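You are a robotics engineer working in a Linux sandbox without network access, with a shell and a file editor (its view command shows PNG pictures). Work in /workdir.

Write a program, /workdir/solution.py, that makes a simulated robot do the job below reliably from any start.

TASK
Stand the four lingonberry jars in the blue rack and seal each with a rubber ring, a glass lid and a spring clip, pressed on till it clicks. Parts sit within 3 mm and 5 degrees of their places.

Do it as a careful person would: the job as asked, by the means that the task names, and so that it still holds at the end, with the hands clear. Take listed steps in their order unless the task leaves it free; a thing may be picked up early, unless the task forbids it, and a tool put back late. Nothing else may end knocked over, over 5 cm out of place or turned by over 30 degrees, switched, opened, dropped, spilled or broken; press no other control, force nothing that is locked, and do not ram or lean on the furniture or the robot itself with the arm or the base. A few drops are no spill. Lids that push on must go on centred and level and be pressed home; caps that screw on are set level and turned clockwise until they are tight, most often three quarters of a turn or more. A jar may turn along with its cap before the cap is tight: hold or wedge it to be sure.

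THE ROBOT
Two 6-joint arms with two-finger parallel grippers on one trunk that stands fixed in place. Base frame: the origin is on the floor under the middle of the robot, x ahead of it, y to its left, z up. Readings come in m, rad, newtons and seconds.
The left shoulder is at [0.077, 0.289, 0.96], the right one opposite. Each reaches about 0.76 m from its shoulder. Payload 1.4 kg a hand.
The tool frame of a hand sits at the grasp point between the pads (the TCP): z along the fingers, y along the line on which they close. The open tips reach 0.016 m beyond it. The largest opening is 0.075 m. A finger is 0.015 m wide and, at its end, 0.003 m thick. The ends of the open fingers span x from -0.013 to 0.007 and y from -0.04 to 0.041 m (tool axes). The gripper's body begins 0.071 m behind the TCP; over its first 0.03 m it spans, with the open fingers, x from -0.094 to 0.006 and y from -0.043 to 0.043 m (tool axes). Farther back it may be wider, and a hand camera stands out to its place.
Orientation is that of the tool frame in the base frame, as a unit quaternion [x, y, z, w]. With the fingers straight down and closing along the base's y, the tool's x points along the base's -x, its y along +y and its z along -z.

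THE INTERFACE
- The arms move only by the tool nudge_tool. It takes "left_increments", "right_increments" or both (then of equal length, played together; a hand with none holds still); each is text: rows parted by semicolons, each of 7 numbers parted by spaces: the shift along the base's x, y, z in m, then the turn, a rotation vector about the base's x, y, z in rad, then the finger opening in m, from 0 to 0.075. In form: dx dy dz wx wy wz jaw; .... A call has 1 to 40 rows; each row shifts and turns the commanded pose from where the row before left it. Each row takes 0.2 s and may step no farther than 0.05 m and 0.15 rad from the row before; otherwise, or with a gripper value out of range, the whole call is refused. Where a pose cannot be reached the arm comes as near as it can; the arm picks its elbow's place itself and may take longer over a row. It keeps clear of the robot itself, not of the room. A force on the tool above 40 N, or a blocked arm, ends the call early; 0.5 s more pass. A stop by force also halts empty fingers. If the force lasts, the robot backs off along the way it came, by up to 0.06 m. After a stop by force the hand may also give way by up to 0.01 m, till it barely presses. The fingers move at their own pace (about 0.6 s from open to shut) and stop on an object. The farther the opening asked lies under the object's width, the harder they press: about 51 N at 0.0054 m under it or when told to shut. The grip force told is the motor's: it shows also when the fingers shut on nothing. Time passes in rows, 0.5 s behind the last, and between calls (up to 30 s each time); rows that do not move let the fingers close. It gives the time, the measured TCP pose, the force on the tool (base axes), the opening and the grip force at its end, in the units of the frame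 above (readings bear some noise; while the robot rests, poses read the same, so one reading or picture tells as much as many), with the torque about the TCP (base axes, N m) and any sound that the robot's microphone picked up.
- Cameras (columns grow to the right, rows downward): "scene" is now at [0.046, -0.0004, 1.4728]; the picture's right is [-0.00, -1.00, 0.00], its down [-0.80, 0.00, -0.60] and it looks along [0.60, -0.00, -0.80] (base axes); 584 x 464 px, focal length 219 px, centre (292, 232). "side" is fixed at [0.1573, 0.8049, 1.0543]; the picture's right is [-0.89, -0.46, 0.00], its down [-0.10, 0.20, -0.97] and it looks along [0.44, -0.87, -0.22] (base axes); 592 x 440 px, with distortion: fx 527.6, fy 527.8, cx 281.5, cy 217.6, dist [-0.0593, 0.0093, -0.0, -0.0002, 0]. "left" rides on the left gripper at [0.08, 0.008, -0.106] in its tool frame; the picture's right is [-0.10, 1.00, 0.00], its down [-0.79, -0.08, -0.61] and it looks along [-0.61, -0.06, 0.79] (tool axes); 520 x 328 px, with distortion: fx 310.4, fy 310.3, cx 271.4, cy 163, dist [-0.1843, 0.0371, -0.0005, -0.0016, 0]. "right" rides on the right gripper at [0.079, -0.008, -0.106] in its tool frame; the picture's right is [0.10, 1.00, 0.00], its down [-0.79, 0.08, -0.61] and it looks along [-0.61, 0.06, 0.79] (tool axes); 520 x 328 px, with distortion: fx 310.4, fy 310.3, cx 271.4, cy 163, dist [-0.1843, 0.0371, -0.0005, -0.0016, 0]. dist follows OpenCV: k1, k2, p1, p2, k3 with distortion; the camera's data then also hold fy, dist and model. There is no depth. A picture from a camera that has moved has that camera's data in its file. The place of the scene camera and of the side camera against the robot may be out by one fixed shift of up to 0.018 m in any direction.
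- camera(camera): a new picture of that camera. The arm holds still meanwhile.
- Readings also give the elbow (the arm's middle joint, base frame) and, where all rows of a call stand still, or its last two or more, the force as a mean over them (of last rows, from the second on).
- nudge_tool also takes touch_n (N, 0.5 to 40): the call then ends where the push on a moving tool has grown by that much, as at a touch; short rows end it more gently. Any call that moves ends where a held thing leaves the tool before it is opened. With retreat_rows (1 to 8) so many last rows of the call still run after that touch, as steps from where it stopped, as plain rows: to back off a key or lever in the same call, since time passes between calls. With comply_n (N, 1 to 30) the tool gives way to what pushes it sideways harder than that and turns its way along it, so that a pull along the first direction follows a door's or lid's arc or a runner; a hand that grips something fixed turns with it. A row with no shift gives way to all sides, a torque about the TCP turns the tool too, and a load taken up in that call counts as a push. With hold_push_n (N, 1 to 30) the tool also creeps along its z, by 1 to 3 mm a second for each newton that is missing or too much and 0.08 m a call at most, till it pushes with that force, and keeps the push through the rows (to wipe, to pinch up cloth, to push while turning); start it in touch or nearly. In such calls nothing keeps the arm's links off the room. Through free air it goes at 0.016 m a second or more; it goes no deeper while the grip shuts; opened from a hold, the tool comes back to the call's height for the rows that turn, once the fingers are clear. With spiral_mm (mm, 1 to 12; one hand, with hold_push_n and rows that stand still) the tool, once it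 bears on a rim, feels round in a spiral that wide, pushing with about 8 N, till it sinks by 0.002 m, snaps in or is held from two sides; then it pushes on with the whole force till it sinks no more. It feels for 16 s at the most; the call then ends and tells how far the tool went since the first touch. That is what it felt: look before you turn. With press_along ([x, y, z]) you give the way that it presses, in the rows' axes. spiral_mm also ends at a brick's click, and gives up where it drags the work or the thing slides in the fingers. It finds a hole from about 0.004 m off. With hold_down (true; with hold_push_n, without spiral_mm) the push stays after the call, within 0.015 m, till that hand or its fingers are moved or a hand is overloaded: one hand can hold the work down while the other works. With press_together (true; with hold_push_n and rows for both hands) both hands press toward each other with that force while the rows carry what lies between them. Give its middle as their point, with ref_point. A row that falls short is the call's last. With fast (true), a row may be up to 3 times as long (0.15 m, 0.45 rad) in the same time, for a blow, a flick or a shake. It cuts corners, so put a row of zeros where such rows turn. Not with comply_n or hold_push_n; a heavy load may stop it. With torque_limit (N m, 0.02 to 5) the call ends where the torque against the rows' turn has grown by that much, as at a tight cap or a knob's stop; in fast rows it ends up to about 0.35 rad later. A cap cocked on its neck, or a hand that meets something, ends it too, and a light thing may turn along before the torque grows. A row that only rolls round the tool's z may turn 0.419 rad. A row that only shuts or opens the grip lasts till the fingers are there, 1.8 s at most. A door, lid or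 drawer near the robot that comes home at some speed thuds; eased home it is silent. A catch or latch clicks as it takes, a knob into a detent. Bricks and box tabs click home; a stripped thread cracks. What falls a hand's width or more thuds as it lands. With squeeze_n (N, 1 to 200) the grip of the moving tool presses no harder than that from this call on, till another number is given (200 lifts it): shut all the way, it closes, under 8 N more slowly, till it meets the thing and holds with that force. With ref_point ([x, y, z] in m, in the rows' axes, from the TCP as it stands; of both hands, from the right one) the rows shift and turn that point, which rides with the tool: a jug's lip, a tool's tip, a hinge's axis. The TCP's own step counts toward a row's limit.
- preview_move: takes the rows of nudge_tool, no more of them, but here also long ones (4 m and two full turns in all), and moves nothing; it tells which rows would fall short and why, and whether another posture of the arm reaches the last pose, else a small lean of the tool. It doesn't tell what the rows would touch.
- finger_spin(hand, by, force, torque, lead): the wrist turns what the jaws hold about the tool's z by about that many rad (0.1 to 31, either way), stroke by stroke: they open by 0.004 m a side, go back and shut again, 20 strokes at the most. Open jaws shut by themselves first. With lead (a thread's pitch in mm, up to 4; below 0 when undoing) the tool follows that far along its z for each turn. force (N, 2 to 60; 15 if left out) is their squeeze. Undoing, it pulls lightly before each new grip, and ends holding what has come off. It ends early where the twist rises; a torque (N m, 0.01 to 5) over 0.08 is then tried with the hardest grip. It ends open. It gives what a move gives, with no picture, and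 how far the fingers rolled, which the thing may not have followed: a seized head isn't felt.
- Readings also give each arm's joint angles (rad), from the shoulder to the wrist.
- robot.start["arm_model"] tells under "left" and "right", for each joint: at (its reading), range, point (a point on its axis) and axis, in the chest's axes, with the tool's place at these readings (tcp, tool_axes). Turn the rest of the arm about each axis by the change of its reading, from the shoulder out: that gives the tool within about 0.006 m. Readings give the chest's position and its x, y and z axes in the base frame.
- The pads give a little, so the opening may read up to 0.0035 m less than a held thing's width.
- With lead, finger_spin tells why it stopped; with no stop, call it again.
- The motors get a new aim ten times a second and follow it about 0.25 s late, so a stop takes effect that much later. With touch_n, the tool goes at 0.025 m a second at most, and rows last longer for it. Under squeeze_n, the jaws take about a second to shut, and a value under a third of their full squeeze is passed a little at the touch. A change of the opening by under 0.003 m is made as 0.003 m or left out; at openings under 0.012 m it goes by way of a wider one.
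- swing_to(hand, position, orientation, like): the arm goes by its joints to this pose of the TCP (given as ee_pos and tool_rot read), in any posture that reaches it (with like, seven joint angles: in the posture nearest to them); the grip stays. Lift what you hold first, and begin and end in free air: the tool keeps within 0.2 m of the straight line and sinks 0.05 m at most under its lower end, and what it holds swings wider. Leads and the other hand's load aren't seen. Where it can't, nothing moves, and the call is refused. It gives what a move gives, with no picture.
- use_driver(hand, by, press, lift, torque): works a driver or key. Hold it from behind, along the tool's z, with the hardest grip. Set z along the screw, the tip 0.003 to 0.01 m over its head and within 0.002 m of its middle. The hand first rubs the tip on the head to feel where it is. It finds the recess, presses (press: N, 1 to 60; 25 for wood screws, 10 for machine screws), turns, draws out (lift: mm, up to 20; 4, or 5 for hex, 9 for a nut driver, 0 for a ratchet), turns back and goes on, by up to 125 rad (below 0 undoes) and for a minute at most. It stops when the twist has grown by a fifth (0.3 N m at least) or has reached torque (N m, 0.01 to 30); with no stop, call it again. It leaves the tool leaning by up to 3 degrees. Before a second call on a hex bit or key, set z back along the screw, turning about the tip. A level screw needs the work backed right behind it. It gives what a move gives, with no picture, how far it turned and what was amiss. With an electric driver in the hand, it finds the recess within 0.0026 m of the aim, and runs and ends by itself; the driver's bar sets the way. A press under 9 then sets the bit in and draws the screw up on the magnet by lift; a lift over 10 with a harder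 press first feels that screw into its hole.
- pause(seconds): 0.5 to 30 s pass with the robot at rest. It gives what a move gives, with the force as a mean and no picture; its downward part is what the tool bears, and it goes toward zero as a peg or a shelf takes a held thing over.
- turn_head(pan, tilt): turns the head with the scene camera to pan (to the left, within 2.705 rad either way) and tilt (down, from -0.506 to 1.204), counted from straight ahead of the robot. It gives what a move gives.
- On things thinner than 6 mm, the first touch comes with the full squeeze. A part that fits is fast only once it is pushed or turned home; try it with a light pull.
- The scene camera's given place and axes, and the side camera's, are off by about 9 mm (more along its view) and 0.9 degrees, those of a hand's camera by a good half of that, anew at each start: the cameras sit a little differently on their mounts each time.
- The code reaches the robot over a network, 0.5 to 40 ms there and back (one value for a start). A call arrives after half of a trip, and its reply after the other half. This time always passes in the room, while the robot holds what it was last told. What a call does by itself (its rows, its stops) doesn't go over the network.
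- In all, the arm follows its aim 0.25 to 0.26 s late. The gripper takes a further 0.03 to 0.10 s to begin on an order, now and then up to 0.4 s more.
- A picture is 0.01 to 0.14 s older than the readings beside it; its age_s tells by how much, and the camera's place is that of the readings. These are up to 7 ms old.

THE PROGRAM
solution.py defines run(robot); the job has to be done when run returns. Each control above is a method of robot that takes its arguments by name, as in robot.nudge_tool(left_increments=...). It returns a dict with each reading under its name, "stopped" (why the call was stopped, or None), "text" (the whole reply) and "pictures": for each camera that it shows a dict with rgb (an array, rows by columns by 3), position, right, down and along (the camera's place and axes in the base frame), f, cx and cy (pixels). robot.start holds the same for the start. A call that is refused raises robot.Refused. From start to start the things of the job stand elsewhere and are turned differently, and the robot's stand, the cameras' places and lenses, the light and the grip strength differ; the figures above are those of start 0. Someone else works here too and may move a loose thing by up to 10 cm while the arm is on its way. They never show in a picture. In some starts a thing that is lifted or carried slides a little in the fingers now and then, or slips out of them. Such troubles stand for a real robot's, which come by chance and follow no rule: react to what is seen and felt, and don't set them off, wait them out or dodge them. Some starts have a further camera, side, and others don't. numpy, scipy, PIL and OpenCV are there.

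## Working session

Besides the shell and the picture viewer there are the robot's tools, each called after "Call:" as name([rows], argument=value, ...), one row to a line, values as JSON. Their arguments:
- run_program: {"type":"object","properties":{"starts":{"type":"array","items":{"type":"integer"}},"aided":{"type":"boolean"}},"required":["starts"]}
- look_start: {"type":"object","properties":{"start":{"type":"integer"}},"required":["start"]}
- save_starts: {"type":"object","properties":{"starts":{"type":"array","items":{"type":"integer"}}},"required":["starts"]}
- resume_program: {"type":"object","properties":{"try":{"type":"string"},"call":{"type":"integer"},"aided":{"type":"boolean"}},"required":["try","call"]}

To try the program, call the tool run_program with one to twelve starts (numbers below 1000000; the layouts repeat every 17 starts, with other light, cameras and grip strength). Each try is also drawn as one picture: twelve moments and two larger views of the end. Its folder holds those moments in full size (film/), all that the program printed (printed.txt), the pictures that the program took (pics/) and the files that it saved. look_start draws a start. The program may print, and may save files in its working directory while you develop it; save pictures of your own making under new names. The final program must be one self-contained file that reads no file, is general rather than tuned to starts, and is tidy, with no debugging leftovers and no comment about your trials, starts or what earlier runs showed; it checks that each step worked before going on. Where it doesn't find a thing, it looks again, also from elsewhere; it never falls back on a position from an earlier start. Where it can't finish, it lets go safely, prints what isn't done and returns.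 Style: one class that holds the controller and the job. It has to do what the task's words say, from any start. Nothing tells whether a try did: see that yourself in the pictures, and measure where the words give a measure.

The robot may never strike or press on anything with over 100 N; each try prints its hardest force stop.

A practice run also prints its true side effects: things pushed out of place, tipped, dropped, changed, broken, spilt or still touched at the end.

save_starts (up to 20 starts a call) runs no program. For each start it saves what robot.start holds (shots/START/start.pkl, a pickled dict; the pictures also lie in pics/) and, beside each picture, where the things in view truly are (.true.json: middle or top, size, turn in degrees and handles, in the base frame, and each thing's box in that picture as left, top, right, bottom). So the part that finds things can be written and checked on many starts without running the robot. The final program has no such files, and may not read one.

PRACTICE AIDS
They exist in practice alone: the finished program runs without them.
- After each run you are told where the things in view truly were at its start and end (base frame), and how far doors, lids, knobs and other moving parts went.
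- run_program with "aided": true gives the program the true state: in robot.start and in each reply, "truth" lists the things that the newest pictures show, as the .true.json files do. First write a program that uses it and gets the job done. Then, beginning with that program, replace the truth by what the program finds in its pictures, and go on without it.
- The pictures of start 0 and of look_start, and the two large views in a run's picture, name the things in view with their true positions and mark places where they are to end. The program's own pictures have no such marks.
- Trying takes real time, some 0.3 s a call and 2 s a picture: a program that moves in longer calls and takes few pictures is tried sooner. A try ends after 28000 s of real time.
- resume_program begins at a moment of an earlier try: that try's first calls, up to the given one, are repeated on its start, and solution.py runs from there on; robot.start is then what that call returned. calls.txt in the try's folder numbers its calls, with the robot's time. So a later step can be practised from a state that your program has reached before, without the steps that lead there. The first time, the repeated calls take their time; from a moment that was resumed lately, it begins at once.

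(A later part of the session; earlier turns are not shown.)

```bash
cd /workdir && cat src/c_arm.py
```

```text
# ---------------------------------------------------------------- the controller and the job

class Preserver:
    def __init__(self, robot):
        self.robot = robot
        self.reading = robot.start
        self.heard = ""
        self.stage = None
        self.rack = None
        self.rack_sightings = []
        self.things = []
        self.pegs = []
        self.wells = [Record(place=place, stack=[]) for place in well_places()]
        self.arms = [self.make_arm("left", 1), self.make_arm("right", -1)]

    def make_arm(self, name, side):
        arm = Record(name=name, side=side, flaws=np.zeros(15), bias=np.zeros(6), jaw=OPEN, load=None, parked=False)
        position, frame = arm.command = arm.aim = self.measured(arm)
        view = arm.blank = make_view(self.robot.start["pictures"][name])
        arm.mount = (view.origin - position) @ frame, frame.T @ view.axes
        return arm

    # ------------------------------------------------------------ moving

    def measured(self, arm):
        return np.array(self.reading[arm.name + "_ee_pos"]), from_quaternion(self.reading[arm.name + "_tool_rot"])

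    def joints(self, arm):
        return inverse(arm.side, *self.measured(arm))[0]

    def pose(self, arm):
        """Where the tool truly is, as far as the arm's flaws are known."""
        return true_pose(arm.side, self.joints(arm), arm.flaws)

    def opening(self, arm):
        return self.reading[arm.name + "_gripper_width"]

    def motor_angles(self, arm, position, frame):
        q = inverse(arm.side, position - arm.flaws[12:], frame)[0]
        return q - joint_errors(arm.side, q, arm.flaws)

    def slack(self, arm, position, frame):
        """How far, in about rad, a pose lies within the arm's reach; below zero it lies outside."""
        q, stretch = inverse(arm.side, position - arm.flaws[12:], frame)
        q = q - joint_errors(arm.side, q, arm.flaws)
        to_stretch = min(q[2], np.pi) - FOREARM_BEND - 0.3 if stretch > 0 else -1
        return min(np.min(q - JOINT_LOW) - 0.04, np.min(JOINT_HIGH - q) - 0.04, to_stretch)

    def send(self, arm, targets, jaws=None, **options):
        """Plays one row for each set of motor angles. Tells whether all of them ran."""
        rows, arm.parked = [], False
        position, frame = arm.command
        for q, jaw in zip(targets, jaws or [arm.jaw] * len(targets)):
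            new_position, new_frame = forward(arm.side, q)
            step = np.r_[new_position - position, turn_between(frame, new_frame)]
            parts = int(max(np.linalg.norm(step[:3]) / 0.049, np.linalg.norm(step[3:]) / 0.148)) + 1
            rows += [" ".join(f"{value:.6f}" for value in (*step / parts, jaw))] * parts
            position, frame, arm.jaw = new_position, new_frame, jaw
        for first in range(0, len(rows), 40):
            self.reading = self.robot.nudge_tool(**{arm.name + "_increments": ";".join(rows[first:first + 40])}, **options)
            self.heard += "".join(line for line in self.reading["text"].splitlines() if line.startswith("heard"))
            if self.reading["stopped"] or "out of reach" in self.reading["text"]:
                arm.command, arm.aim = self.measured(arm), self.pose(arm)
                return False
        arm.command = position, frame
        return True

    def grip(self, arm, jaw, force=200):
        return self.send(arm, [inverse(arm.side, *arm.command)[0]], [jaw], squeeze_n=force)

    def line(self, arm, position, frame, step):
        """Motor angles along the straight line from the present aim to a new one."""
        start, start_frame = arm.aim
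        rotation = turn_between(start_frame, frame)
        count = int(max(np.linalg.norm(position - start) / step, np.linalg.norm(rotation) / 0.08)) + 1
        arm.aim = position, frame
        return [self.motor_angles(arm, start + (position - start) * share, turn(rotation * share) @ start_frame)
                for share in np.arange(1, count + 1) / count]

    def glide(self, arm, position, frame=None, step=0.005, fade=FADE):
        """A precise straight move. A small dither keeps the joints from sticking, and fades out at the end."""
        path = self.line(arm, position, arm.aim[1] if frame is None else frame, step)
        shake, sizes = dither(arm.side, path[-1]), (1.15,) * len(path) + fade + (0,)
        path += path[-1:] * (len(sizes) - len(path))
        return self.send(arm, [q + arm.bias + shake * size * (-1) ** i for i, (q, size) in enumerate(zip(path, sizes))])

    def pushed(self, arm, path):
        """The path from the present reading, with each moving joint led by its dead band."""
        lead = np.abs(dither(arm.side, path[0])) * np.clip((path[-1] - path[0]) / 0.002, -1, 1)
        return [q + arm.bias + 0.8 * lead for q in path[1:]]

    def slide(self, arm, shift, step=0.015):
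        """A smooth straight move without dither."""
        start = self.motor_angles(arm, *arm.aim)
        return self.send(arm, self.pushed(arm, [start] + self.line(arm, arm.aim[0] + shift, arm.aim[1], step)))

    def slide_to(self, arm, position, frame):
        """A quick straight move."""
        return self.send(arm, [q + arm.bias for q in self.line(arm, position, frame, 0.025)])

    def sweep(self, arm, poses):
        """Motor angles through these poses, even in the joints and short enough for one row each."""
        corners = [self.motor_angles(arm, *pose) for pose in poses]
        path = []
        for first, second in zip(corners, corners[1:]):
            (start, start_frame), (end, end_frame) = forward(arm.side, first), forward(arm.side, second)
            count = int(max(np.linalg.norm(end - start) / 0.035, np.linalg.norm(turn_between(start_frame, end_frame)) / 0.13,
                            np.abs(second - first).max() / 0.13)) + 1
            path += [first + (second - first) * i / count for i in range(1, count + 1)]
        return path

    def raised(self, arm, pose, height):
        """The pose lifted to at least this height, and drawn toward the arm's own circle as far as needed."""
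        position, frame = pose
        position = flat(position) + UP * max(position[2], height)
        outward = unit(flat(position - shoulder(arm.side)))
        inward = outward * np.sign(apart(position, shoulder(arm.side)) - 0.3)
        for back in np.arange(0, 0.15, 0.01):
            if self.slack(arm, position - inward * back, frame) > 0:
                return position - inward * back, frame
        return pose

    def travel(self, arm, position, frame):
        """A quick move through free air, as low as the things on the table allow."""
        start, goal = arm.aim, (position, frame)
        obstacles = self.obstacles()
        wanted = min([0.025] + [self.room(arm, *pose, obstacles) - 0.002 for pose in (start, goal)])
        options = []
        for height in np.arange(min(start[0][2], position[2]), 1.01, 0.015).tolist() + [1.01]:
            corners = [start, self.raised(arm, start, height), self.raised(arm, goal, height), goal]
            path = self.sweep(arm, corners)
            poses = [true_pose(arm.side, q, arm.flaws) for q in path]
            room = min(self.room(arm, *pose, obstacles)
                       - min(0.025, wanted + 0.5 * min(apart(pose[0], start[0]), apart(pose[0], position)))
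                       for pose in poses)
            options.append((room, path))
            if room >= 0:
                break
        arm.aim = goal
        path = max(options, key=lambda option: option[0])[1]
        return self.send(arm, [q + arm.bias for q in path])

    def park(self, arm):
        position = np.array([0.27, 0.46 * arm.side, 0.99])
        arm.parked = arm.parked or self.travel(arm, position, hand_frame(bearing(arm.side, position), 0))

    def make_way(self, arm):
        """Parks the other arm."""
        self.park(self.arms[arm.side > 0])

    def holds(self, arm):
        if arm.load is None:
            return False
        narrowest, widest = PARTS[arm.load.thing.kind].widths
        return narrowest < self.opening(arm) < widest

    def check(self, arm, done=True):
        """Gives up the present move if the load is gone or the arm was stopped."""
        if arm.load and not self.holds(arm):
            raise RuntimeError(f"the {arm.load.thing.kind} is not in the hand")
        if not done:
            raise RuntimeError(f"the arm was stopped: {self.reading['stopped'] or 'out of reach'}")

    def steady(self, arm, position, frame, tolerance=0.001):
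        """Glides to a pose in free air until the readings agree with it. What is left between them is made up for in
        later moves."""
        for _ in range(3):
            self.check(arm, self.glide(arm, position, frame, 0.008))
            lag = self.motor_angles(arm, position, frame) - self.joints(arm)
            arm.bias = np.clip(arm.bias + 0.8 * lag, -0.04, 0.04)
            if np.linalg.norm((self.pose(arm)[0] - position) * (1, 1, 0.6)) < tolerance:
                break

    def rise(self, arm, height):
        """Lifts the hand straight up, drawing it in where the arm would not reach."""
        self.check(arm, self.slide(arm, UP * 0.02, 0.012))
        position = self.raised(arm, arm.aim, arm.aim[0][2] + height - 0.02)[0]
        self.check(arm, self.slide(arm, position - arm.aim[0], 0.02))

    # ------------------------------------------------------------ room for the hand

    def obstacles(self, *without):
        """Upright cylinders (x, y, radius, top) that the hand has to keep clear of, save these things and their pegs."""
        found = [(*shoulder(arm.side)[:2], 0.065, 1.05) for arm in self.arms]
        if self.rack and all(apart(thing.position, self.rack.position) > PLATE_RADIUS for thing in without):
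            found.append((*self.rack.position[:2], PLATE_RADIUS, PLATE + 0.034))
        found += [(*peg[:2], 0.024, ON_PUCK + 0.005) for peg in self.pegs
                  if not any(is_on_peg(thing) and apart(thing.position, peg) < 0.03 for thing in without)]
        without += tuple(arm.load.thing for arm in self.arms if arm.load)
        for thing in self.things:
            if not any(thing is other for other in without):
                points = points_of(thing)
                middle = points.mean(0)
                found.append((*middle[:2], np.linalg.norm((points - middle)[:, :2], axis=1).max(), points[:, 2].max()))
        return np.array(found)

    def room(self, arm, position, frame, obstacles, opening=None):
        """The least gap to the obstacles, the boards and the robot's base plate: of the hand as it is, with its load,
        or of the bare hand at a given opening."""
        points = [HAND] + finger_points(arm.jaw if opening is None else opening)
        if arm.load and opening is None:
            points.append(arm.load.position + BODY[arm.load.thing.kind] @ arm.load.frame.T)
        points = position + np.vstack(points) @ frame.T
        beside = np.linalg.norm(points[:, None, :2] - obstacles[:, :2], axis=2) - obstacles[:, 2]
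        gaps = np.maximum(beside, points[:, 2:] - obstacles[:, 3])
        return min(gaps.min(), np.maximum(points[:, 0] - BASE_FRONT, points[:, 2] - BASE_TOP).min(),
                   points[:len(HAND), 2].min() - BOARD)

    # ------------------------------------------------------------ looking

    def picture(self, arm):
        """A picture of the hand's camera, placed in the room by the arm's true pose."""
        view = make_view(self.robot.camera(camera=arm.name)["pictures"][arm.name])
        view.joints, view.opening = self.joints(arm), self.opening(arm)
        return self.placed(arm, view)

    def placed(self, arm, view):
        position, frame = view.tool = true_pose(arm.side, view.joints, arm.flaws)
        view.origin, view.axes = position + frame @ arm.mount[0], frame @ arm.mount[1]
        view.hidden = np.zeros_like(view.hidden)
        for points in finger_points(view.opening) + [PALM]:
            paint(view.hidden, view, position + points @ frame.T)
        view.hidden = cv2.dilate(view.hidden, np.ones((9, 9), np.uint8))
        return view

    def masked(self, arm, view, things=()):
        """The picture without the hand's load and these things."""
        hidden = np.zeros_like(view.hidden)
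        for thing in things:
            paint(hidden, view, points_of(thing))
        for piece in PIECES[arm.load.thing.kind] if arm.load else ():
            paint(hidden, view, view.tool[0] + (arm.load.position + piece @ arm.load.frame.T) @ view.tool[1].T)
        return changed(view, hidden=view.hidden | cv2.dilate(hidden, np.ones((5, 5), np.uint8)))

    def toward(self, arm, view, place):
        """The picture without the load and the things that stand between the camera and a place."""
        return self.masked(arm, view, [thing for thing in self.things if apart(thing.position, place) > 0.045
                                       and apart(thing.position, view.origin) < apart(place, view.origin)
                                       and not (arm.load and thing is arm.load.thing)])

    def look_near(self, arm, position, frame, points):
        """Takes a picture of some points from near a pose and turned like it, so that the arm's errors are the same."""
        obstacles, options = self.obstacles(), []
        for shift in product((0, 0.04), (0, -0.04, 0.04, -0.075, 0.075), (-0.065, -0.1, -0.135), (0, 0.035)):
            look = self.raised(arm, (position + frame @ shift[:3] + UP * shift[3], frame), 0)
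            if self.slack(arm, *look) > 0:
                view = self.placed(arm, changed(arm.blank, joints=self.motor_angles(arm, *look), opening=arm.jaw))
                view = self.toward(arm, view, points.mean(0))
                options.append((8 * np.linalg.norm(look[0] - position) - 2.5 * in_sight(view, project(view, points)).mean()
                                - 100 * min(self.room(arm, *look, obstacles), 0.022), look))
        if not options:
            raise RuntimeError("there is no place to look from")
        look = min(options, key=lambda option: option[0])[1]
        self.check(arm, self.travel(arm, *look))
        self.steady(arm, *look, np.inf)
        return self.picture(arm)

    def vantage(self, arm, target, distance, yaw, lean):
        """The pose from which the target shows above the fingertips in the hand's picture."""
        frame = hand_frame(bearing(arm.side, target) + yaw, lean)
        origin, axes = arm.mount
        return target - frame @ (origin + distance * unit(axes[:, 2] - 0.22 * axes[:, 1])), frame

    def look_at(self, arm, target, distance, yaw=0.0, lean=0.0, lowest=0.86):
        """Takes a picture of a place, from as near to the wished yaw and lean as the arm can get."""
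        self.make_way(arm)
        options = []
        obstacles = self.obstacles()
        for more_yaw in np.arange(-90, 91, 15) * DEG:
            for more_lean in np.arange(-30, 41, 5) * DEG:
                for farther in (0, 0.03, 0.06, 0.1):
                    position, frame = self.vantage(arm, target, distance + farther, yaw + more_yaw, lean + more_lean)
                    cost = abs(more_yaw) + 2 * abs(more_lean) + 8 * farther
                    if position[2] >= lowest and self.slack(arm, position, frame) > 0:
                        options.append((cost, position, frame))
        for _, position, frame in sorted(options, key=lambda option: option[0]):
            eye = position + frame @ arm.mount[0]
            edge = eye[0] + (target[0] - 0.05 - eye[0]) * max(eye[2] - BASE_TOP, 0) / (eye[2] - target[2])
            if edge > BASE_FRONT and self.room(arm, position, frame, obstacles) > 0.03:
                self.travel(arm, position, frame)
                self.grip(arm, arm.jaw)
                return self.picture(arm)
        return None

    # ------------------------------------------------------------ calibration

    def find_fingers(self, arm, views):
        """Finds how the camera truly sits on the hand, from where the open fingers show."""
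        view = changed(views[0], rgb=np.max([view.rgb for view in views], 0), origin=arm.mount[0], axes=arm.mount[1],
                       hidden=np.zeros_like(views[0].hidden))
        found = align([view], finger_outline(OPEN), np.zeros(3), np.eye(3), [0.008] * 6, (40, 30, 20, 14, 8, 5, 3, 2, 2))
        if found.fit > 0.6:
            arm.mount = (view.origin - found.position) @ found.frame, found.frame.T @ view.axes
        return found.fit > 0.6

    def calibrate(self):
        """Fits both arms' flaws, and the rack's place, to all sightings of the rack."""
        def rack_pose(x):
            return np.array([x[30], x[31], PLATE]), turn(UP * x[32])

        def residual(x):
            rack, rack_frame = rack_pose(x)
            errors = []
            for arm, q, offset, relative in self.rack_sightings:
                position, frame = true_pose(arm.side, q, x[:15] if arm.side > 0 else x[15:30])
                camera = frame @ arm.mount[1]
                seen = turn(UP * round(turn_between(camera @ relative, rack_frame)[2] / (np.pi / 2)) * np.pi / 2)
                seen = seen @ camera @ relative
                errors += [(position + frame @ arm.mount[0] + camera @ offset - rack) / MM,
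                           np.cross(rack_frame.T, seen.T).sum(0) / 2 / 0.004]
            return np.concatenate(errors)

        spread = np.r_[np.tile([0.03] * 6 + [0.05] * 6 + [0.005] * 3, 2), 1, 1, 1]
        x = np.r_[self.arms[0].flaws, self.arms[1].flaws, self.rack.position[:2], turn_between(np.eye(3), self.rack.frame)[2]]
        for scale in (30, 5, 1, 1):
            x = solve(residual, x, spread, scale, 1)
        self.rack.position, self.rack.frame = rack_pose(x)
        for arm, flaws in zip(self.arms, (x[:15], x[15:30])):
            aim = self.motor_angles(arm, *arm.aim)
            arm.flaws = flaws
            arm.aim = true_pose(arm.side, aim, flaws)

    def learn_arm(self, arm):
        """Looks at the rack from several postures to learn how far the arm truly lies from its readings."""
        fingers_found, views, count = False, [], 0
        postures = [(0, 0, 0.33), (45, -10, 0.3), (-45, 10, 0.3), (0, 25, 0.33), (0, -15, 0.3), (20, 10, 0.36), (-20, 0, 0.36)]
        for yaw, lean, distance in postures:
            view = self.look_at(arm, self.rack.position, distance, yaw * DEG, lean * DEG, 0.88 if count else 0.92)
            if view is None:
                continue
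            views.append(view)
            if len(views) <= 3 or not fingers_found:
                fingers_found = self.find_fingers(arm, views)
            found = find_rack(self.placed(arm, view), self.rack.position)
            if found:
                if not self.rack_sightings:
                    self.rack.frame = turn(UP * turn_between(np.eye(3), found.frame)[2])
                self.rack_sightings.append((arm, view.joints, (found.position - view.origin) @ view.axes,
                                            view.axes.T @ found.frame))
                self.calibrate()
                count += 1
            if count >= 4 and fingers_found:
                return True
        return count >= 2 and fingers_found

    def spot_rack(self):
        """Finds the rack's rough place with the head's camera."""
        for pan, tilt in ((0, 1.05), (0.3, 1.2), (-0.3, 1.2), (0, 0.85)):
            self.reading = self.robot.turn_head(pan=pan, tilt=tilt)
            middle = blue_disc(make_view(self.robot.camera(camera="scene")["pictures"]["scene"]), X * 0.4, 0.45)
            if middle is not None:
                self.rack = Record(position=middle, frame=np.eye(3))
                return True
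        return False
```

```bash
cd /workdir && cat src/d_find.py src/d_plan.py
```

```text
    # ------------------------------------------------------------ knowing where things are

    def loose(self, kind):
        return [thing for thing in self.things if thing.kind == kind and thing.well is None]

    def forget(self, thing):
        self.things = [other for other in self.things if other is not thing]

    def fitted(self):
        return [thing for well in self.wells for thing in well.stack]

    def on_rack(self, place):
        return apart(place, self.rack.position) < PLATE_RADIUS + 0.01

    def notice(self, arm, view):
        """Adds the loose parts that a picture shows to those already known. On the rack, where much looks like a part,
        only the kind that is being fitted is looked for."""
        view = self.masked(arm, view, self.fitted())
        for kind in ("ring", "lid", "jar", "clip"):
            if sum(thing.kind == kind for thing in self.fitted()) == len(self.wells):
                continue
            for place in suspects(view, kind)[:8]:
                pixel = project(view, place)
                rivals = [thing for thing in self.things if thing.kind != kind and thing.score > PARTS[thing.kind].sure + 0.1]
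                if (self.on_rack(place) and kind != self.stage) or any(
                        apart(on_level(view, pixel, top_of(thing)[2]), top_of(thing)) < 0.03 for thing in rivals):
                    continue
                found = locate(view, kind, resting_poses(kind, place), 0.03 if kind == "jar" else 0.012, 4)
                if is_credible(view, found) and TABLE - 0.02 < found.position[2] < TABLE + 0.045:
                    if kind == "ring" and not self.on_rack(place):
                        found.position = on_level(view, project(view, found.position), ON_PUCK)
                    self.remember(found)

    def remember(self, found):
        """Of two sightings in one place, the surer one stands."""
        def margin(thing):
            return thing.score - PARTS[thing.kind].sure

        same = [thing for thing in self.things
                if apart(top_of(thing), top_of(found)) < (0.045 if thing.kind == found.kind else 0.025)]
        if all(thing.well is None and margin(found) > margin(thing) for thing in same):
            for thing in same:
                self.forget(thing)
            self.things.append(changed(found, well=None, tried=[], missed=False, clicked=False))
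            self.update(self.things[-1], found)

    def update(self, thing, found):
        thing.position, thing.frame, thing.score = found.position, found.frame, found.score
        if thing.kind == "ring":
            self.pegs = [peg for peg in self.pegs if apart(peg, thing.position) > 0.04] + [peg_of(thing)] * is_on_peg(thing)

    def sight_again(self, arm, view, thing, radius):
        """Fits a loose part near where it is known to be. Tells whether it is there."""
        view = self.toward(arm, view, thing.position)
        found = locate(view, thing.kind, [(thing.position, thing.frame)] + resting_poses(thing.kind, middle_of(thing)), radius)
        if is_credible(view, found):
            self.update(thing, at_rest([view], found, (TABLE, BOARD, ON_PUCK) if thing.kind == "ring" else (TABLE, BOARD)))
        return is_credible(view, found)

    def survey(self, arm, spots, distance=0.36):
        for spot in spots:
            view = self.look_at(arm, np.array([max(spot[0], 0.26), spot[1], PLATE]), distance, 0, -15 * DEG, 0.9)
            if view:
                self.notice(arm, view)

    def look_for(self, arm, thing):
        """Looks at a loose part from above, and tells whether it is there. If not, the table round its place is searched."""
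        view = self.look_at(arm, middle_of(thing), 0.25, 0, -10 * DEG)
        if view and self.sight_again(arm, view, thing, 0.025):
            return True
        self.forget(thing)
        self.survey(arm, [thing.position], 0.38)
        return False

    def survey_side(self, arm, round_):
        """Looks over one side of the table; each round does so from other places."""
        spots = (((-0.08, 0.33), (0.03, 0.38), (0.14, 0.3)),
                 ((-0.1, 0.2), (0.08, 0.2), (0.16, 0.42), (0.0, 0.5), (-0.13, 0.45)),
                 ((-0.16, 0.3), (-0.03, 0.28), (0.08, 0.33), (0.2, 0.33), (0.08, 0.52), (-0.14, 0.05), (0.14, 0.05)))[round_]
        self.survey(arm, [self.rack.position[:2] + (x, y * arm.side) for x, y in spots], 0.36 - 0.03 * round_)

    def search(self, kind, count, rounds):
        """Looks round until this many loose parts of a kind are known. The side with fewer of them comes first."""
        for round_ in rounds:
            for arm in sorted(self.arms, key=lambda arm: sum((thing.position[1] - self.rack.position[1]) * arm.side > 0
                                                             for thing in self.things if thing.kind == kind)):
                if len(self.loose(kind)) < count:
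                    self.survey_side(arm, round_)

    def seat(self, well, kind):
        return flat(self.rack.position + self.rack.frame @ well.place) + UP * PARTS[kind].seat

    def move_rack(self, position, frame):
        """Takes the rack, and what stands in it, to be at this pose."""
        self.rack.position, self.rack.frame = flat(position) + UP * PLATE, levelled(frame)
        for well in self.wells:
            for thing in well.stack:
                thing.position = self.seat(well, thing.kind)

    def sight_rack(self, arm, view):
        """Fits the rack near where it is known to stand, or gives None."""
        view = self.masked(arm, view, self.fitted())
        _, position, frame = slide_over(view, rack_outline, [(self.rack.position, self.rack.frame)], 0.015)[0]
        found = align([view], rack_outline, position, frame, [0.01, 0.01, 0.0005, 0.003, 0.003, 0.1], (6, 4, 3, 2, 2))
        return found if found.fit > 0.5 and found.seen > 35 else None

    def sight_jar(self, arm, view, well):
        """Fits the jar in a well, with what is already on it, or gives None."""
        outline, seat = stack_outline(max(len(well.stack), 1)), self.seat(well, "jar")
        view = self.toward(arm, view, seat)
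        guess = slide_over(view, outline, [(seat, np.eye(3))], 0.02)[0][1]
        found = fit_part([view], "jar", guess, np.eye(3), [0.005, 0.005, 0.0005, 0.003, 0.003, 0.001], outline)
        return found if found.score > PARTS["jar"].shown + 5 * apart(found.position, seat) else None

    def find_rack_again(self):
        """Finds the rack, with whatever stands in it, after it has been moved. A free hand does the looking."""
        def outline(eye):
            return rack_outline(eye) + [(points + place, *rest) for well in self.wells if well.stack
                                        for place in [well.place + UP * (PARTS["jar"].seat - PLATE)]
                                        for points, *rest in stack_outline(len(well.stack))(eye - place)]

        arm = min(self.arms, key=lambda arm: 2 * bool(arm.load) + arm.parked)
        for distance, yaw in ((0.36, 0), (0.42, 35), (0.42, -35)):
            view = self.look_at(arm, self.rack.position, distance, yaw * DEG, -10 * DEG, 0.94)
            middle = view and blue_disc(view, self.rack.position, 0.2)
            if middle is None:
                continue
            middle = align([view], plate_outline, middle, np.eye(3), [0.02, 0.02] + [0.001] * 4, (16, 10, 6, 4)).position
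            poses = [(middle, self.rack.frame @ turn(UP * yaw)) for yaw in np.arange(-44, 45, 2) * DEG]
            self.move_rack(*slide_over(view, outline, poses, 0.01)[0][1:])
            found = self.sight_rack(arm, view)
            if found:
                self.move_rack(found.position, found.frame)
                return True
        return False

    # ------------------------------------------------------------ planning

    def pose_cost(self, arm, position, frame, obstacles, opening):
        """How awkward a tool pose is: near the arm's limits, near other things, or near the card behind the rack."""
        slack = min(self.slack(arm, position, frame), self.slack(arm, position + UP * 0.025, frame))
        if slack < 0:
            return np.inf
        cramp = max(0.02 - self.room(arm, position, frame, obstacles, opening), 0)
        tips = position + np.vstack([points[5:8] for points in finger_points(opening)]) @ frame.T
        body = position + HAND @ frame.T
        behind = np.max(body[:, 0] - 0.2 * (body[:, 2] - TABLE)) - max(self.rack.position[0] + 0.14, position[0] + 0.03)
        return (max(1 - slack / 0.2, 0) ** 2 + (cramp / 0.01) ** 2 + 100 * max(cramp - 0.018, 0) / 0.01
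                + (max(TABLE - 0.004 - tips[:, 2].min(), 0) / 0.002) ** 2 + (max(behind, 0) / 0.03) ** 2)

    def best_yaw(self, arm, place, pose_at, obstacles, opening, dislike=lambda yaw: 0):
        """The least cost of the pose `pose_at(yaw)` near this place, and its yaw."""
        best = (np.inf, 0.0)
        if apart(place, shoulder(arm.side)) < 0.72:
            for offset in sorted(np.arange(-120, 121, 15) * DEG, key=abs):
                yaw = bearing(arm.side, place) + offset
                cost = 0.5 * offset ** 2 + dislike(yaw)
                if cost < best[0]:
                    best = min(best, (cost + self.pose_cost(arm, *pose_at(yaw), obstacles, opening), yaw))
        return best

    def take_pose(self, thing, yaw, lean, side):
        """The grasp on a part. A ring that is stuck on its peg is taken as it will hang once it has been loosened."""
        position, frame = hanging(peg_of(thing), -side * across(yaw)) if is_stuck(thing) else (thing.position, thing.frame)
        return grasp_pose(PARTS[thing.kind].tips, position, frame[:, 2], yaw, lean, side)

    def take_options(self, arm, thing):
        """For each way to hold a part, the cost and the yaw of the best grasp. Yaws already tried cost more."""
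        if is_lying(thing):
            return [(self.lying_grasp(arm, thing)[0], 0.0)] * len(LEANS)

        def dislike(yaw, side):
            cost = sum(max(np.cos(2 * (yaw - old)), 0) for old in thing.tried)
            if side and not is_level(thing.frame) and not is_stuck(thing):
                below_top = 1 + side * across(yaw) @ unit(flat(thing.frame[:, 2]))
                cost += 8 * below_top ** 2 + 100 * (below_top > 0.55)
            return cost

        obstacles = self.obstacles(thing, *self.beneath(thing))
        return [self.best_yaw(arm, thing.position, lambda yaw: self.take_pose(thing, yaw, lean, side), obstacles,
                              PARTS[thing.kind].approach, lambda yaw: dislike(yaw, side))
                for side, lean in product(PARTS[thing.kind].sides, LEANS)]

    def beneath(self, thing):
        return [other for other in self.fitted() if apart(other.position, thing.position) < 0.03]

    def in_the_way(self, kind, well):
        return [thing for thing in self.loose(kind) if apart(middle_of(thing), self.seat(well, kind)) < 0.06]

    def put_options(self, arm, kind, well):
        part, seat = PARTS[kind], self.seat(well, kind)
        obstacles = self.obstacles(*well.stack, *self.in_the_way(kind, well))
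        return [self.best_yaw(arm, seat, lambda yaw: grasp_pose(part.tips, seat, UP, yaw, lean, side), obstacles, part.approach)
                for side, lean in product(part.sides, LEANS)]

    def best_move(self, arm, thing, well, takes, puts):
        blocked = any(other is not thing for other in self.in_the_way(thing.kind, well))
        moves = [Record(arm=arm, thing=thing, well=well, yaw=take[1], lean=lean, side=side,
                        cost=min(take[0] + put[0] + ((lean - 8 * DEG) / (20 * DEG)) ** 2 + 1e4 * blocked, 1e4))
                 for take, put, (side, lean) in zip(takes, puts, product(PARTS[thing.kind].sides, LEANS))]
        return min(moves, key=lambda move: move.cost)

    def next_move(self, kind, wells):
        """Shares the loose parts of a kind out among these wells, and gives the move that should come first."""
        things = sorted(self.loose(kind), key=lambda thing: 0.05 * len(thing.tried) - thing.score - self.on_rack(thing.position))
        things = things[:len(wells)]
        puts = [[self.put_options(arm, kind, well) for arm in self.arms] for well in wells]
        moves = []
        for thing in things:
            takes = [self.take_options(arm, thing) for arm in self.arms]
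            moves.append([min((self.best_move(arm, thing, well, *options) for arm, *options in zip(self.arms, takes, put)),
                              key=lambda move: move.cost) for well, put in zip(wells, puts)])
        shares = [[row[i] for row, i in zip(moves, order)] for order in permutations(range(len(wells)), len(things))]
        share = [move for move in min(shares, key=lambda share: sum(move.cost for move in share)) if move.cost < AWKWARD]
        return min(share, default=None, key=lambda move: 2 * move.arm.parked + 0.3 * move.cost + 0.4 * len(move.thing.tried)
                   - 8 * apart(self.seat(move.well, kind), shoulder(move.arm.side)))

    def lying_grasp(self, arm, jar):
        """The cost and the pose of the best grasp across the flange of a jar that lies on its side."""
        axis, obstacles, best = jar.frame[:, 2], self.obstacles(jar), (np.inf, None)
        options = [((lean / (25 * DEG)) ** 2 + (roll / (15 * DEG)) ** 2 + (skew / (8 * DEG)) ** 2,
                    turn(axis * roll) @ hand_frame(np.arctan2(axis[1], axis[0]) + way + skew, lean))
                   for way in (0, np.pi) for skew in np.array([-16, -8, 0, 8, 16]) * DEG
                   for lean in np.arange(-30, 46, 7.5) * DEG for roll in np.arange(-30, 31, 6) * DEG]
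        for cost, frame in sorted(options, key=lambda option: option[0]):
            if cost < best[0]:
                pose = top_of(jar) - frame @ PIVOT, frame
                best = min(best, (cost + self.pose_cost(arm, *pose, obstacles, OPEN), pose), key=lambda option: option[0])
        return best

    def pinch_pose(self, arms, place, tips, along, obstacles):
        """The best arm and pose for a pinch across something round, as nearly as may be along this direction."""
        options = []
        for arm, lean in product(arms, LEANS):
            cost, yaw = self.best_yaw(arm, place, lambda yaw: grasp_pose(tips, place, UP, yaw, lean), obstacles, OPEN,
                                      lambda yaw: 8 * (1 - (across(yaw) @ along) ** 2))
            options.append((cost + (lean / (20 * DEG)) ** 2 + arm.parked, arm, *grasp_pose(tips, place, UP, yaw, lean)))
        cost, arm, position, frame = min(options, key=lambda option: option[0])
        if cost > AWKWARD:
            raise RuntimeError("there is no good way to pinch the ring")
        return arm, position, frame

    def put_pose(self, arm, seat, yaw):
        """The tool pose that holds the load level on this seat."""
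        frame = turn(UP * yaw) @ FINGERS_DOWN @ tilt_to(-arm.load.frame[:, 2]).T
        return seat - frame @ arm.load.position, frame

    def put_cost(self, arm, seat, obstacles):
        """The least cost of holding the load level on this seat, and the yaw for it."""
        return self.best_yaw(arm, seat, lambda yaw: self.put_pose(arm, seat, yaw), obstacles, PARTS[arm.load.thing.kind].approach)
```

```bash
cd /workdir && cat src/d_take.py src/d_zput.py; cat wrap.py
```

```text
    # ------------------------------------------------------------ taking a part

    def plan_again(self, move):
        """Plans the grasp for where the part is now known to be, and gives its pose."""
        arm, thing = move.arm, move.thing
        if is_lying(thing):
            cost, pose = self.lying_grasp(arm, thing)
        else:
            best = self.best_move(arm, thing, move.well, self.take_options(arm, thing), self.put_options(arm, thing.kind, move.well))
            move.yaw, move.lean, move.side = best.yaw, best.lean, best.side
            cost, pose = best.cost, self.take_pose(thing, move.yaw, move.lean, move.side)
        if cost > AWKWARD and is_on_peg(thing) and not is_stuck(thing):
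            thing.missed = True
            return self.plan_again(move)
        if cost > AWKWARD:
            raise RuntimeError(f"there is no good way to take the {thing.kind}")
        return pose

    def look_over(self, arm, thing, pose):
        """Looks at a loose part from just over a grasp or, failing that, from above."""
        arm.jaw = OPEN
        if is_lying(thing) or not self.sight_again(arm, self.look_near(arm, *pose, points_of(thing)), thing, 0.02):
            if not self.look_for(arm, thing):
                raise RuntimeError(f"the {thing.kind} is not where it was")

    def close_look(self, move):
        """Looks at the part until the picture and the planned grasp agree. Gives the grasp's pose."""
        thing, pose = move.thing, self.plan_again(move)
        for _ in range(3):
            self.look_over(move.arm, thing, pose)
            earlier, pose = pose, self.plan_again(move)
            if is_stuck(thing) or (np.linalg.norm(pose[0] - earlier[0]) < 0.02
                                   and np.linalg.norm(turn_between(earlier[1], pose[1])) < 22 * DEG):
                break
        return pose

    def reach_over(self, arm, position, frame, opening, depth):
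        """Brings the hand to a pose but for this much along the fingers."""
        arm.jaw = opening
        over = self.raised(arm, (position - frame[:, 2] * depth, frame), 0)[0]
        if np.linalg.norm(turn_between(arm.aim[1], frame)) > 5 * DEG or apart(arm.aim[0], over) > 0.03:
            self.check(arm, self.travel(arm, *self.raised(arm, (over - frame[:, 2] * 0.015, frame), 0)))
        self.steady(arm, over, frame, 0.002)

    def reach_in(self, arm, position):
        """Brings the fingers round something, first sideways and then along their own length."""
        start, along = arm.aim[0], arm.aim[1][:, 2]
        over = position + along * ((start - position) @ along)
        if np.linalg.norm(over - start) > 0.002:
            self.glide(arm, over, fade=FADE[-2:])
        self.check(arm, self.glide(arm, position, fade=FADE[2:]))
        if np.linalg.norm(self.pose(arm)[0] - position) > 0.0145:
            raise RuntimeError("something is in the fingers' way")

    def aim_again(self, arm, thing):
        """Looks at a part from just over the grasp. Gives how far it lies from where it was thought to be, or None."""
        view = self.picture(arm)
        _, position, frame = slide_over(view, OUTLINE[thing.kind], [(thing.position, thing.frame)], 0.012)[0]
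        found = fit_part([view], thing.kind, position, frame, [0.005, 0.005, 0.0005, 0.01, 0.01, 0.05])
        if found.score < PARTS[thing.kind].shown or not has_colour(view, found):
            return None
        shift = flat(top_of(found) - top_of(thing))
        thing.position = thing.position + shift
        return shift

    def pinch_lightly(self, arm):
        """Closes the fingers on a ring till they press with a few newtons."""
        opening = RING_PINCH
        for _ in range(4):
            self.grip(arm, opening + 0.0035)
            self.grip(arm, opening)
            force = self.reading[arm.name + "_grasp_force"]
            if 0.7 < force < 6.5:
                break
            if force < 30:
                opening += 0.0002 * np.sign(force - 3)

    def loosen(self, move):
        """Lifts a ring off its seat and leaves it hanging aslant on the peg, so that a finger gets inside it.
        The ring is rigid round the peg and soft above it, and only a light pinch gets it from one to the other."""
        def pinch():
            along = low if tilt_of(ring.frame) < HANG - 10 * DEG else unit(flat(ring.frame[:, 2]))
            return self.pinch_pose([arm], peg_of(ring), -0.012, along, self.obstacles(ring))[1:]

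        arm, ring, low = move.arm, move.thing, -move.side * across(move.yaw)
        position, frame = pinch()
        self.look_over(arm, ring, (position + UP * 0.012, frame))
        if not is_stuck(ring):
            return
        position, frame = pinch()
        low = frame[:, 1] * np.sign(frame[:, 1] @ (low - 3 * flat(ring.frame[:, 2])))
        self.reach_over(arm, position, frame, OPEN, 0.024)
        self.reach_in(arm, position)
        self.pinch_lightly(arm)
        self.slide(arm, UP * 0.012, 0.0021)
        self.slide(arm, UP * (position[2] + 0.021 - arm.aim[0][2]), 0.003)
        self.slide(arm, low * HANG_SHIFT, 0.0031)
        self.grip(arm, OPEN)
        self.slide(arm, UP * 0.015)
        (ring.position, ring.frame), ring.missed = hanging(peg_of(ring), low), False

    def take(self, move):
        arm, thing, part = move.arm, move.thing, PARTS[move.thing.kind]
        self.make_way(arm)
        for _ in range(4):
            if is_stuck(thing):
                self.loosen(move)
            position, frame = self.close_look(move)
            if not is_stuck(thing):
                break
        thing.tried.append(move.yaw)
        if is_stuck(thing):
            raise RuntimeError("the ring doesn't come off its seat")
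        self.reach_over(arm, position, frame, part.approach, part.hover + 0.01)
        shift = self.aim_again(arm, thing)
        if shift is None and len(thing.tried) % 2:
            raise RuntimeError(f"the {thing.kind} is not where it was")
        thing.missed = True
        self.reach_in(arm, position if shift is None else position + shift)
        position, frame = self.pose(arm)
        offset = (thing.position - position) @ frame
        self.grip(arm, 0, 5 if is_lying(thing) else part.force)
        arm.load = Record(thing=thing, position=offset * (1, abs(move.side), 1), frame=frame.T @ thing.frame,
                          grasp=(position, frame))
        self.check(arm)
        if thing.kind == "clip":
            self.grip(arm, 0)
        self.rise(arm, 0.085 if is_lying(thing) else 0.05)
        if is_lying(thing):
            self.swing_upright(move)
        self.see_load(arm, self.picture(arm), 0)
        thing.missed = False

    def see_load(self, arm, view, margin=0.05, pitches=(-10 * DEG, 0, 10 * DEG)):
        """Finds how the load lies in the hand. It stays between the pads, but may have slid and turned there. A new
        pose has to fit the picture better than the known one by a margin."""
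        load, kind = arm.load, arm.load.thing.kind
        self.check(arm)
        tool, tool_frame = view.tool
        rolls, spread = ((-12 * DEG, 0, 12 * DEG), [0.004, 0.003, 0.004, 0.1, 0.1, 0.05]) if kind == "ring" else (
            (0,), [0.004, 0.001, 0.004, 0.02, 0.1, 0.05])
        turns = [turn(Y * pitch) @ turn(X * roll) for pitch, roll in product(pitches, rolls)]
        poses = [(tool + tool_frame @ (PAD + each @ (load.position - PAD)) - UP * drop, tool_frame @ each @ load.frame)
                 for each, drop in product(turns, (0, 0.005, 0.01))]
        in_hand = changed(view, origin=arm.mount[0], axes=arm.mount[1])
        options = [fit_part([in_hand], kind, (position - tool) @ tool_frame, tool_frame.T @ frame, spread)
                   for _, position, frame in slide_over(view, OUTLINE[kind], poses, 0.008)[:4]]
        options.append(fit_part([in_hand], kind, load.position, load.frame, spread))
        found = max(options, key=lambda found: found.score - min(10 * np.linalg.norm(found.position - load.position), 0.1))
        known = fit_part([in_hand], kind, load.position, load.frame, [1e-5] * 6)
        if found.score > max(0.6 * PARTS[kind].sure, known.score + margin * (3 if kind == "ring" else 1)):
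            load.position, load.frame = found.position, found.frame
        return changed(found, known=known.score)

    def swing_upright(self, move):
        """A jar that is held lightly by its flange swings until friction stops it, some way off upright. Turning the
        hand on beyond that sets how it hangs in the hand; then a firm grip keeps it so."""
        arm, seat = move.arm, self.seat(move.well, "jar")
        for _ in range(3):
            self.see_load(arm, self.picture(arm), 0, np.arange(-112, 113, 7) * DEG)
            held_at = np.arctan2(-arm.load.frame[0, 2], -arm.load.frame[2, 2])
            if -8 * DEG < held_at < 35 * DEG and self.put_cost(arm, seat, self.obstacles())[0] < 3:
                break
            position, frame = self.pose(arm)
            lag = abs(np.arcsin(frame @ arm.load.frame[:, 2] @ unit(np.cross(frame[:, 1], UP))))
            wound = np.clip(move.lean - lag * np.sign(held_at - move.lean), -35 * DEG, 50 * DEG)
            position = flat(shoulder(arm.side)) + 0.4 * unit(flat(position - shoulder(arm.side))) + UP * 0.91
            poses = [(position, hand_frame(bearing(arm.side, position), lean)) for lean in np.linspace(wound, 15 * DEG, 10)]
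            self.check(arm, self.travel(arm, *max(poses, key=lambda pose: min(self.slack(arm, *pose), 0))))
        self.grip(arm, 0, PARTS["jar"].force)
        self.see_load(arm, self.picture(arm), 0, np.arange(-42, 43, 7) * DEG)

    # ------------------------------------------------------------ putting a part in its place

    def sight_seat(self, arm, view, well):
        """Where the load's seat is as seen in this picture, or None."""
        kind = arm.load.thing.kind
        if kind != "jar":
            jar = self.sight_jar(arm, view, well)
            return jar and jar.position + UP * (PARTS[kind].seat - PARTS["jar"].seat)
        rack = self.sight_rack(arm, view)
        if rack:
            self.move_rack(rack.position, rack.frame)
        return rack and rack.position + rack.frame @ well.place + UP * (PARTS["jar"].seat - PLATE)

    def find_seat(self, arm, well):
        """Looks at a well from near the pose that puts the load there. Gives the seat and the yaw for that pose."""
        kind = arm.load.thing.kind
        for _ in range(3):
            self.make_way(arm)
            seat = self.seat(well, kind)
            cost, yaw = self.put_cost(arm, seat, self.obstacles(*well.stack))
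            if cost > AWKWARD:
                raise RuntimeError(f"the {kind} can't be brought to its place as it lies in the hand")
            position, frame = self.put_pose(arm, seat, yaw)
            if kind == "jar":
                rims = [self.seat(each, kind) + circle(8, RIM_OUTER, 0.01) for each in self.wells + [well] if not each.stack]
                lean = min(angle_between(-UP, frame[:, 2]), 10 * DEG)
                view = self.look_near(arm, position + UP * 0.03, hand_frame(yaw, lean), np.vstack(rims))
            else:
                view = self.look_near(arm, position, frame, flat(seat) + cylinder(0.029, 0.77, 0.82))
            self.see_load(arm, view)
            seat = self.sight_seat(arm, view, well)
            if seat is not None:
                return seat, yaw
            self.find_rack_again()
        raise RuntimeError(f"the place for the {kind} can't be seen")

    def lower(self, arm, seat, yaw):
        """Brings the load down from over its seat. Tells whether it got there. A ring is held just over the jar's
        neck, where the inner finger would land."""
        kind = arm.load.thing.kind
        position, frame = self.put_pose(arm, seat, yaw)
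        if kind == "ring":
            over_neck = NECK_TOP - PARTS[kind].seat + max(seat[2] - tips_height(position, frame), 0)
            self.steady(arm, position + UP * (over_neck + 0.002), frame, 0.0007)
            return True
        self.steady(arm, position + UP * (PARTS[kind].hover - 0.008), frame)
        self.check(arm, self.glide(arm, position - UP * (0.01 if kind == "jar" else 0.005), step=0.004, fade=FADE[-2:]))
        return self.pose(arm)[0][2] - position[2] < PARTS[kind].caught

    def put(self, arm, well):
        """Sets the load on its seat and lets go. Where it is caught on the way down, it is lifted and tried a little
        to one side."""
        thing, part = arm.load.thing, PARTS[arm.load.thing.kind]
        self.heard = ""
        seat, yaw = self.find_seat(arm, well)
        position, frame = self.put_pose(arm, seat, yaw)
        self.check(arm, self.travel(arm, *self.raised(arm, (position, frame), position[2] + part.hover + 0.015)))
        for aside in (0 * X, 0 * X, X, -X, Y, -Y):
            position, frame = self.put_pose(arm, seat, yaw)
            self.steady(arm, position + UP * part.hover, frame, 0.002)
            view = self.picture(arm)
            self.see_load(arm, view)
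            seen = self.sight_seat(arm, view, well)
            if seen is not None and apart(seen, seat) < 0.007:
                seat = seen
            if self.lower(arm, seat + turn(UP * yaw) @ aside * 0.6 * min(part.caught, 0.007), yaw):
                break
            self.check(arm, self.slide(arm, UP * (position[2] + part.hover - arm.aim[0][2])))
        else:
            raise RuntimeError(f"the {thing.kind} doesn't go down onto its seat")
        if thing.kind == "clip":
            self.press(arm)
        thing.position, thing.frame = seat, levelled(self.pose(arm)[1] @ arm.load.frame)
        self.let_go(arm, part.approach)
        thing.clicked = "snap" in self.heard

    def press(self, arm):
        """Pushes straight down, harder and harder, until the clip clicks."""
        for force in range(6, 46, 4):
            q = self.joints(arm)
            goal, shake = q + arm.bias - force * pad_moves(arm.side, q)[:, 2] / STIFFNESS, dither(arm.side, q)
            if "snap" in self.heard or not self.send(arm, [goal + shake, goal - shake, goal]):
                break
        self.send(arm, [self.joints(arm) + arm.bias])
        arm.aim = self.pose(arm)

    def let_go(self, arm, opening):
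        """Opens the hand and draws it back."""
        arm.load = None
        self.grip(arm, opening)
        arm.aim = self.pose(arm)
        back = unit(UP - arm.aim[1][:, 2])
        self.slide(arm, self.raised(arm, (arm.aim[0] + back * 0.03, arm.aim[1]), 0)[0] - arm.aim[0], 0.012)
        arm.jaw = OPEN

    def put_back(self, arm):
        """Sets the load down where it came from: level if the arm can do that, or else as the hand stood when it took it."""
        self.make_way(arm)
        thing = arm.load.thing
        place = flat(middle_of(thing)) + UP * (TABLE if is_lying(thing) else thing.position[2])
        cost, yaw = self.put_cost(arm, place, self.obstacles(thing, *self.beneath(thing)))
        position, frame = self.put_pose(arm, place, yaw) if cost < AWKWARD else arm.load.grasp
        lowest = ((arm.load.position + BODY[thing.kind] @ arm.load.frame.T) @ frame[2]).min()
        position = flat(position) + UP * (place[2] - lowest)
        self.check(arm, self.travel(arm, *self.raised(arm, (position, frame), position[2] + 0.04)))
        self.steady(arm, position + UP * 0.025, frame, 0.003)
        self.glide(arm, position - UP * 0.006, step=0.004, fade=FADE[-2:])
        thing.position, thing.frame = position + frame @ arm.load.position, frame @ arm.load.frame
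        self.let_go(arm, PARTS[thing.kind].approach)

    def centre(self, well, thing):
        """A ring or lid that has come down on the jar's neck drops round it when it is pinched together with the flange.
        The fingers go down clear of both. Gives the arm that did it."""
        place, low = self.seat(well, "ring"), flat(thing.frame[:, 2])
        arm, position, frame = self.pinch_pose(self.arms, place, -0.007, unit(low), self.obstacles(thing, *well.stack))
        self.make_way(arm)
        self.reach_over(arm, position, frame, OPEN, 0.042)
        view = self.picture(arm)
        found = locate(view, thing.kind, seated_poses(thing.kind, self.seat(well, thing.kind)), 0.02)
        jar = self.sight_jar(arm, self.masked(arm, view, [found]) if thing.kind == "lid" else view, well)
        middle = jar.position if jar else found.position
        position = position + flat(middle - place)
        self.reach_in(arm, position + flat(found.position - middle) / 2)
        self.glide(arm, position, fade=FADE[-2:])
        self.grip(arm, 0, 10)
        self.let_go(arm, OPEN)
        return arm
"""development wrapper: logs calls, views and truth"""
import pickle, time, os, traceback, numpy as np, job
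from job import *
cv2.setNumThreads(1)
np.set_printoptions(precision=4,suppress=True,linewidth=190)
class Rec:
    def __init__(s,robot): s._r=robot; s.start=robot.start; s.Refused=robot.Refused; s.n=0; s.note(robot.start)
    def note(s,r):
        if r.get('truth'): s.now=r['truth']
    def __getattr__(s,name):
        if name=='now': return []
        f=getattr(s._r,name)
        def g(**k):
            r=f(**k); s.n+=1; s.note(r); return r
        return g
KIND={'lingonberry jar':'jar','rubber ring':'ring','glass lid':'lid','spring clip':'clip','preserving rack':'rack'}
STATE=('arms','rack','things','wells','pucks','rack_sightings')
def mm(v): return '('+' '.join(f'{x*1e3:.1f}' for x in v)+')'
def tl(f): return f'{angle_between(UP,f[:,2])/DEG:.1f}'
def centre(t):
    c=np.array(t['centre'],float)
    if KIND.get(t['name'])=='clip': y=t['yaw']*DEG; c[:2]-=.0063*np.array([-np.sin(y),np.cos(y)])
    return c
class Dev(Preserver):
    def __init__(s,robot,ck=None):
        s.out=open('out.txt','w'); s.views=[]; s.tag=''; s.t0=time.time(); s.step=0
        if ck is None: super().__init__(Rec(robot))
        else:
            d=pickle.load(open(ck,'rb')); d['step']-=1; s.robot=Rec(robot); s.reading=robot.start; s.heard=''; s.stage=None; s.robot.n=d.pop('n'); s.step=d.pop('step'); s.__dict__.update(d)
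    def say(s,*a): print(f"[{s.robot.n} {s.reading['time_s']:.0f}s]",*a,file=s.out,flush=True)
    def report(s,t): s.say('TROUBLE',t)
    def ck(s): 
        os.makedirs('ck',exist_ok=True); d={k:v for k,v in vars(s).items() if k not in('out','views','tag','t0','robot','reading','heard')}; d['n']=s.robot.n; pickle.dump(d,open(f'ck/{s.robot.n}.pkl','wb'))
    def picture(s,arm):
        v=super().picture(arm); v.arm=arm.name; v.tag=s.tag; v.truth=s.robot.now; v.call=s.robot.n
        w=changed(v,rgb=v.rgb.astype(np.uint8),mount=arm.mount,step=s.step,snap=pickle.dumps(dict(load=arm.load,rack=s.rack,wells=s.wells,things=s.things,well=getattr(s,'cur',None),arms=s.arms,pegs=s.pegs)))
        s.views.append(w); return v
    def send(s,arm,*a,**k):
        ok=super().send(arm,*a,**k)
        odd=[l for l in s.reading['text'].split('\n') if not l.startswith(('left_','right_','time','chest','head','left joints','right joints','truth'))]
        if odd: s.say('  !',arm.name,[o[:110] for o in odd])
        return ok
    def true(s,kind,p):
        T=[t for t in s.robot.now if KIND.get(t['name'])==kind]
        return min(T,key=lambda t:np.linalg.norm(centre(t)-p)) if T else None
    def fit_all(s,level,kind): s.tag='search'; super().fit_all(level,kind)
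    def next_move(s,kind,wells):
        s.step+=1; s.ck(); t=time.process_time(); m=super().next_move(kind,wells); s.say(f'=== step {s.step} {kind} known {len(s.loose(kind))} plan {time.process_time()-t:.1f}s',m and f'{m.arm.name} {m.thing.position.round(3)} tilt {tl(m.thing.frame)} cost {m.cost:.1f} lean {m.lean/DEG:.0f} yaw {m.yaw/DEG:.0f} side {m.side}')
        if m: s.cur=m.well
        s.tag='take'
        if s.step>s.limit: raise KeyboardInterrupt
        return m
    def sight_again(s,arm,view,thing,r):
        ok=super().sight_again(arm,view,thing,r); t=s.true(thing.kind,thing.position); s.say(' seen' if ok else ' NOT SEEN',thing.position.round(4),'tilt',tl(thing.frame),f'score {thing.score:.2f}',t and (t['centre'],t['tilt'])); return ok
    def aim_again(s,arm,t):
        s.tag='over'; r=super().aim_again(arm,t); s.say(' again',None if r is None else mm(r)); return r
    def reach_in(s,arm,p):
        try: super().reach_in(arm,p)
        finally: s.say(' in err',mm(s.pose(arm)[0]-p)); s.tag='held'
    def pinch_lightly(s,arm):
        super().pinch_lightly(arm); s.say(' pinch',arm.jaw,s.reading[arm.name+'_grasp_force'])
    def see_load(s,arm,view,*a):
        p=arm.load.position.copy(); f=super().see_load(arm,view,*a); l=arm.load
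        s.say(' load',mm(l.position),'d',mm(f.position-p),f'pitch {np.arctan2(-f.frame[0,2],-f.frame[2,2])/DEG:.1f} roll {f.frame[1,2]/DEG:.1f} score {f.score:.2f}/{f.known:.2f} w {s.opening(arm):.4f}'); return f
    def sight_jar(s,arm,view,well):
        f=super().sight_jar(arm,view,well); s.say(' jar',f and (mm(f.position-s.seat(well,'jar')),round(float(f.score),2))); return f
    def sight_rack(s,arm,view,*a):
        f=super().sight_rack(arm,view,*a); s.say(' rack',f and (mm(f.position-s.rack.position),round(float(f.fit),2),f.seen)); return f
    def put(s,arm,well): s.tag='put'; return super().put(arm,well)
    def let_go(s,arm,o):
        super().let_go(arm,o); s.tag='inspect'
    def press(s,arm):
        z=s.pose(arm)[0].copy(); n=s.robot.n; e=z-arm.aim[0]; super().press(arm); s.say(' press',s.heard,'steps',s.robot.n-n-1,'before',mm(e),'moved',mm(s.pose(arm)[0]-z))
    def centre(s,*a): s.say(' PINCH'); s.tag='pinch'; return super().centre(*a)
    def lower(s,arm,seat,yaw):
        r=super().lower(arm,seat,yaw); p,f=s.pose(arm); s.say(' lower',r,'load off seat',mm(p+f@arm.load.position-seat)); s.tag='put'; return r
    def find_seat(s,*a): r=super().find_seat(*a); s.tag='hover'; return r
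    def loosen(s,m): s.tag='take'; super().loosen(m); s.tag='take'
    def examine(s,arm,view,well,thing):
        r=super().examine(arm,view,well,thing); t=s.true(thing.kind,thing.position); j=s.true('jar',s.seat(well,'jar')+UP*.03)
        s.say(' EXAMINE',thing.kind,r,'tilt',tl(thing.frame),f'{thing.score:.2f}',mm(thing.position-s.seat(well,thing.kind)),'truth',t and (t['centre'][2],t['tilt'],j and mm((centre(t)-centre(j))[:2])))
        if s.cheat and t and thing.kind in('ring','lid') and t['tilt']>2:
            thing.frame=tilt_to(unit(UP+.18*unit(flat(centre(t)-centre(j))))); return 'crooked'
        return r
    def save(s):
        pickle.dump(dict(views=s.views,arms=s.arms,rack=s.rack,things=s.things,sightings=s.rack_sightings),open('views.pkl','wb')); s.say('real',round(time.time()-s.t0))
def develop(robot,ck=None,limit=40,cheat=False,cls=Dev):
    b=cls(robot,ck); b.limit=limit; b.cheat=cheat
    try:
        if ck or b.prepare(): b.work()
    except KeyboardInterrupt: b.say('LIMIT')
    except Exception: b.say(traceback.format_exc())
    finally: b.say('stacks',[len(w.stack) for w in b.wells]); b.save()
```

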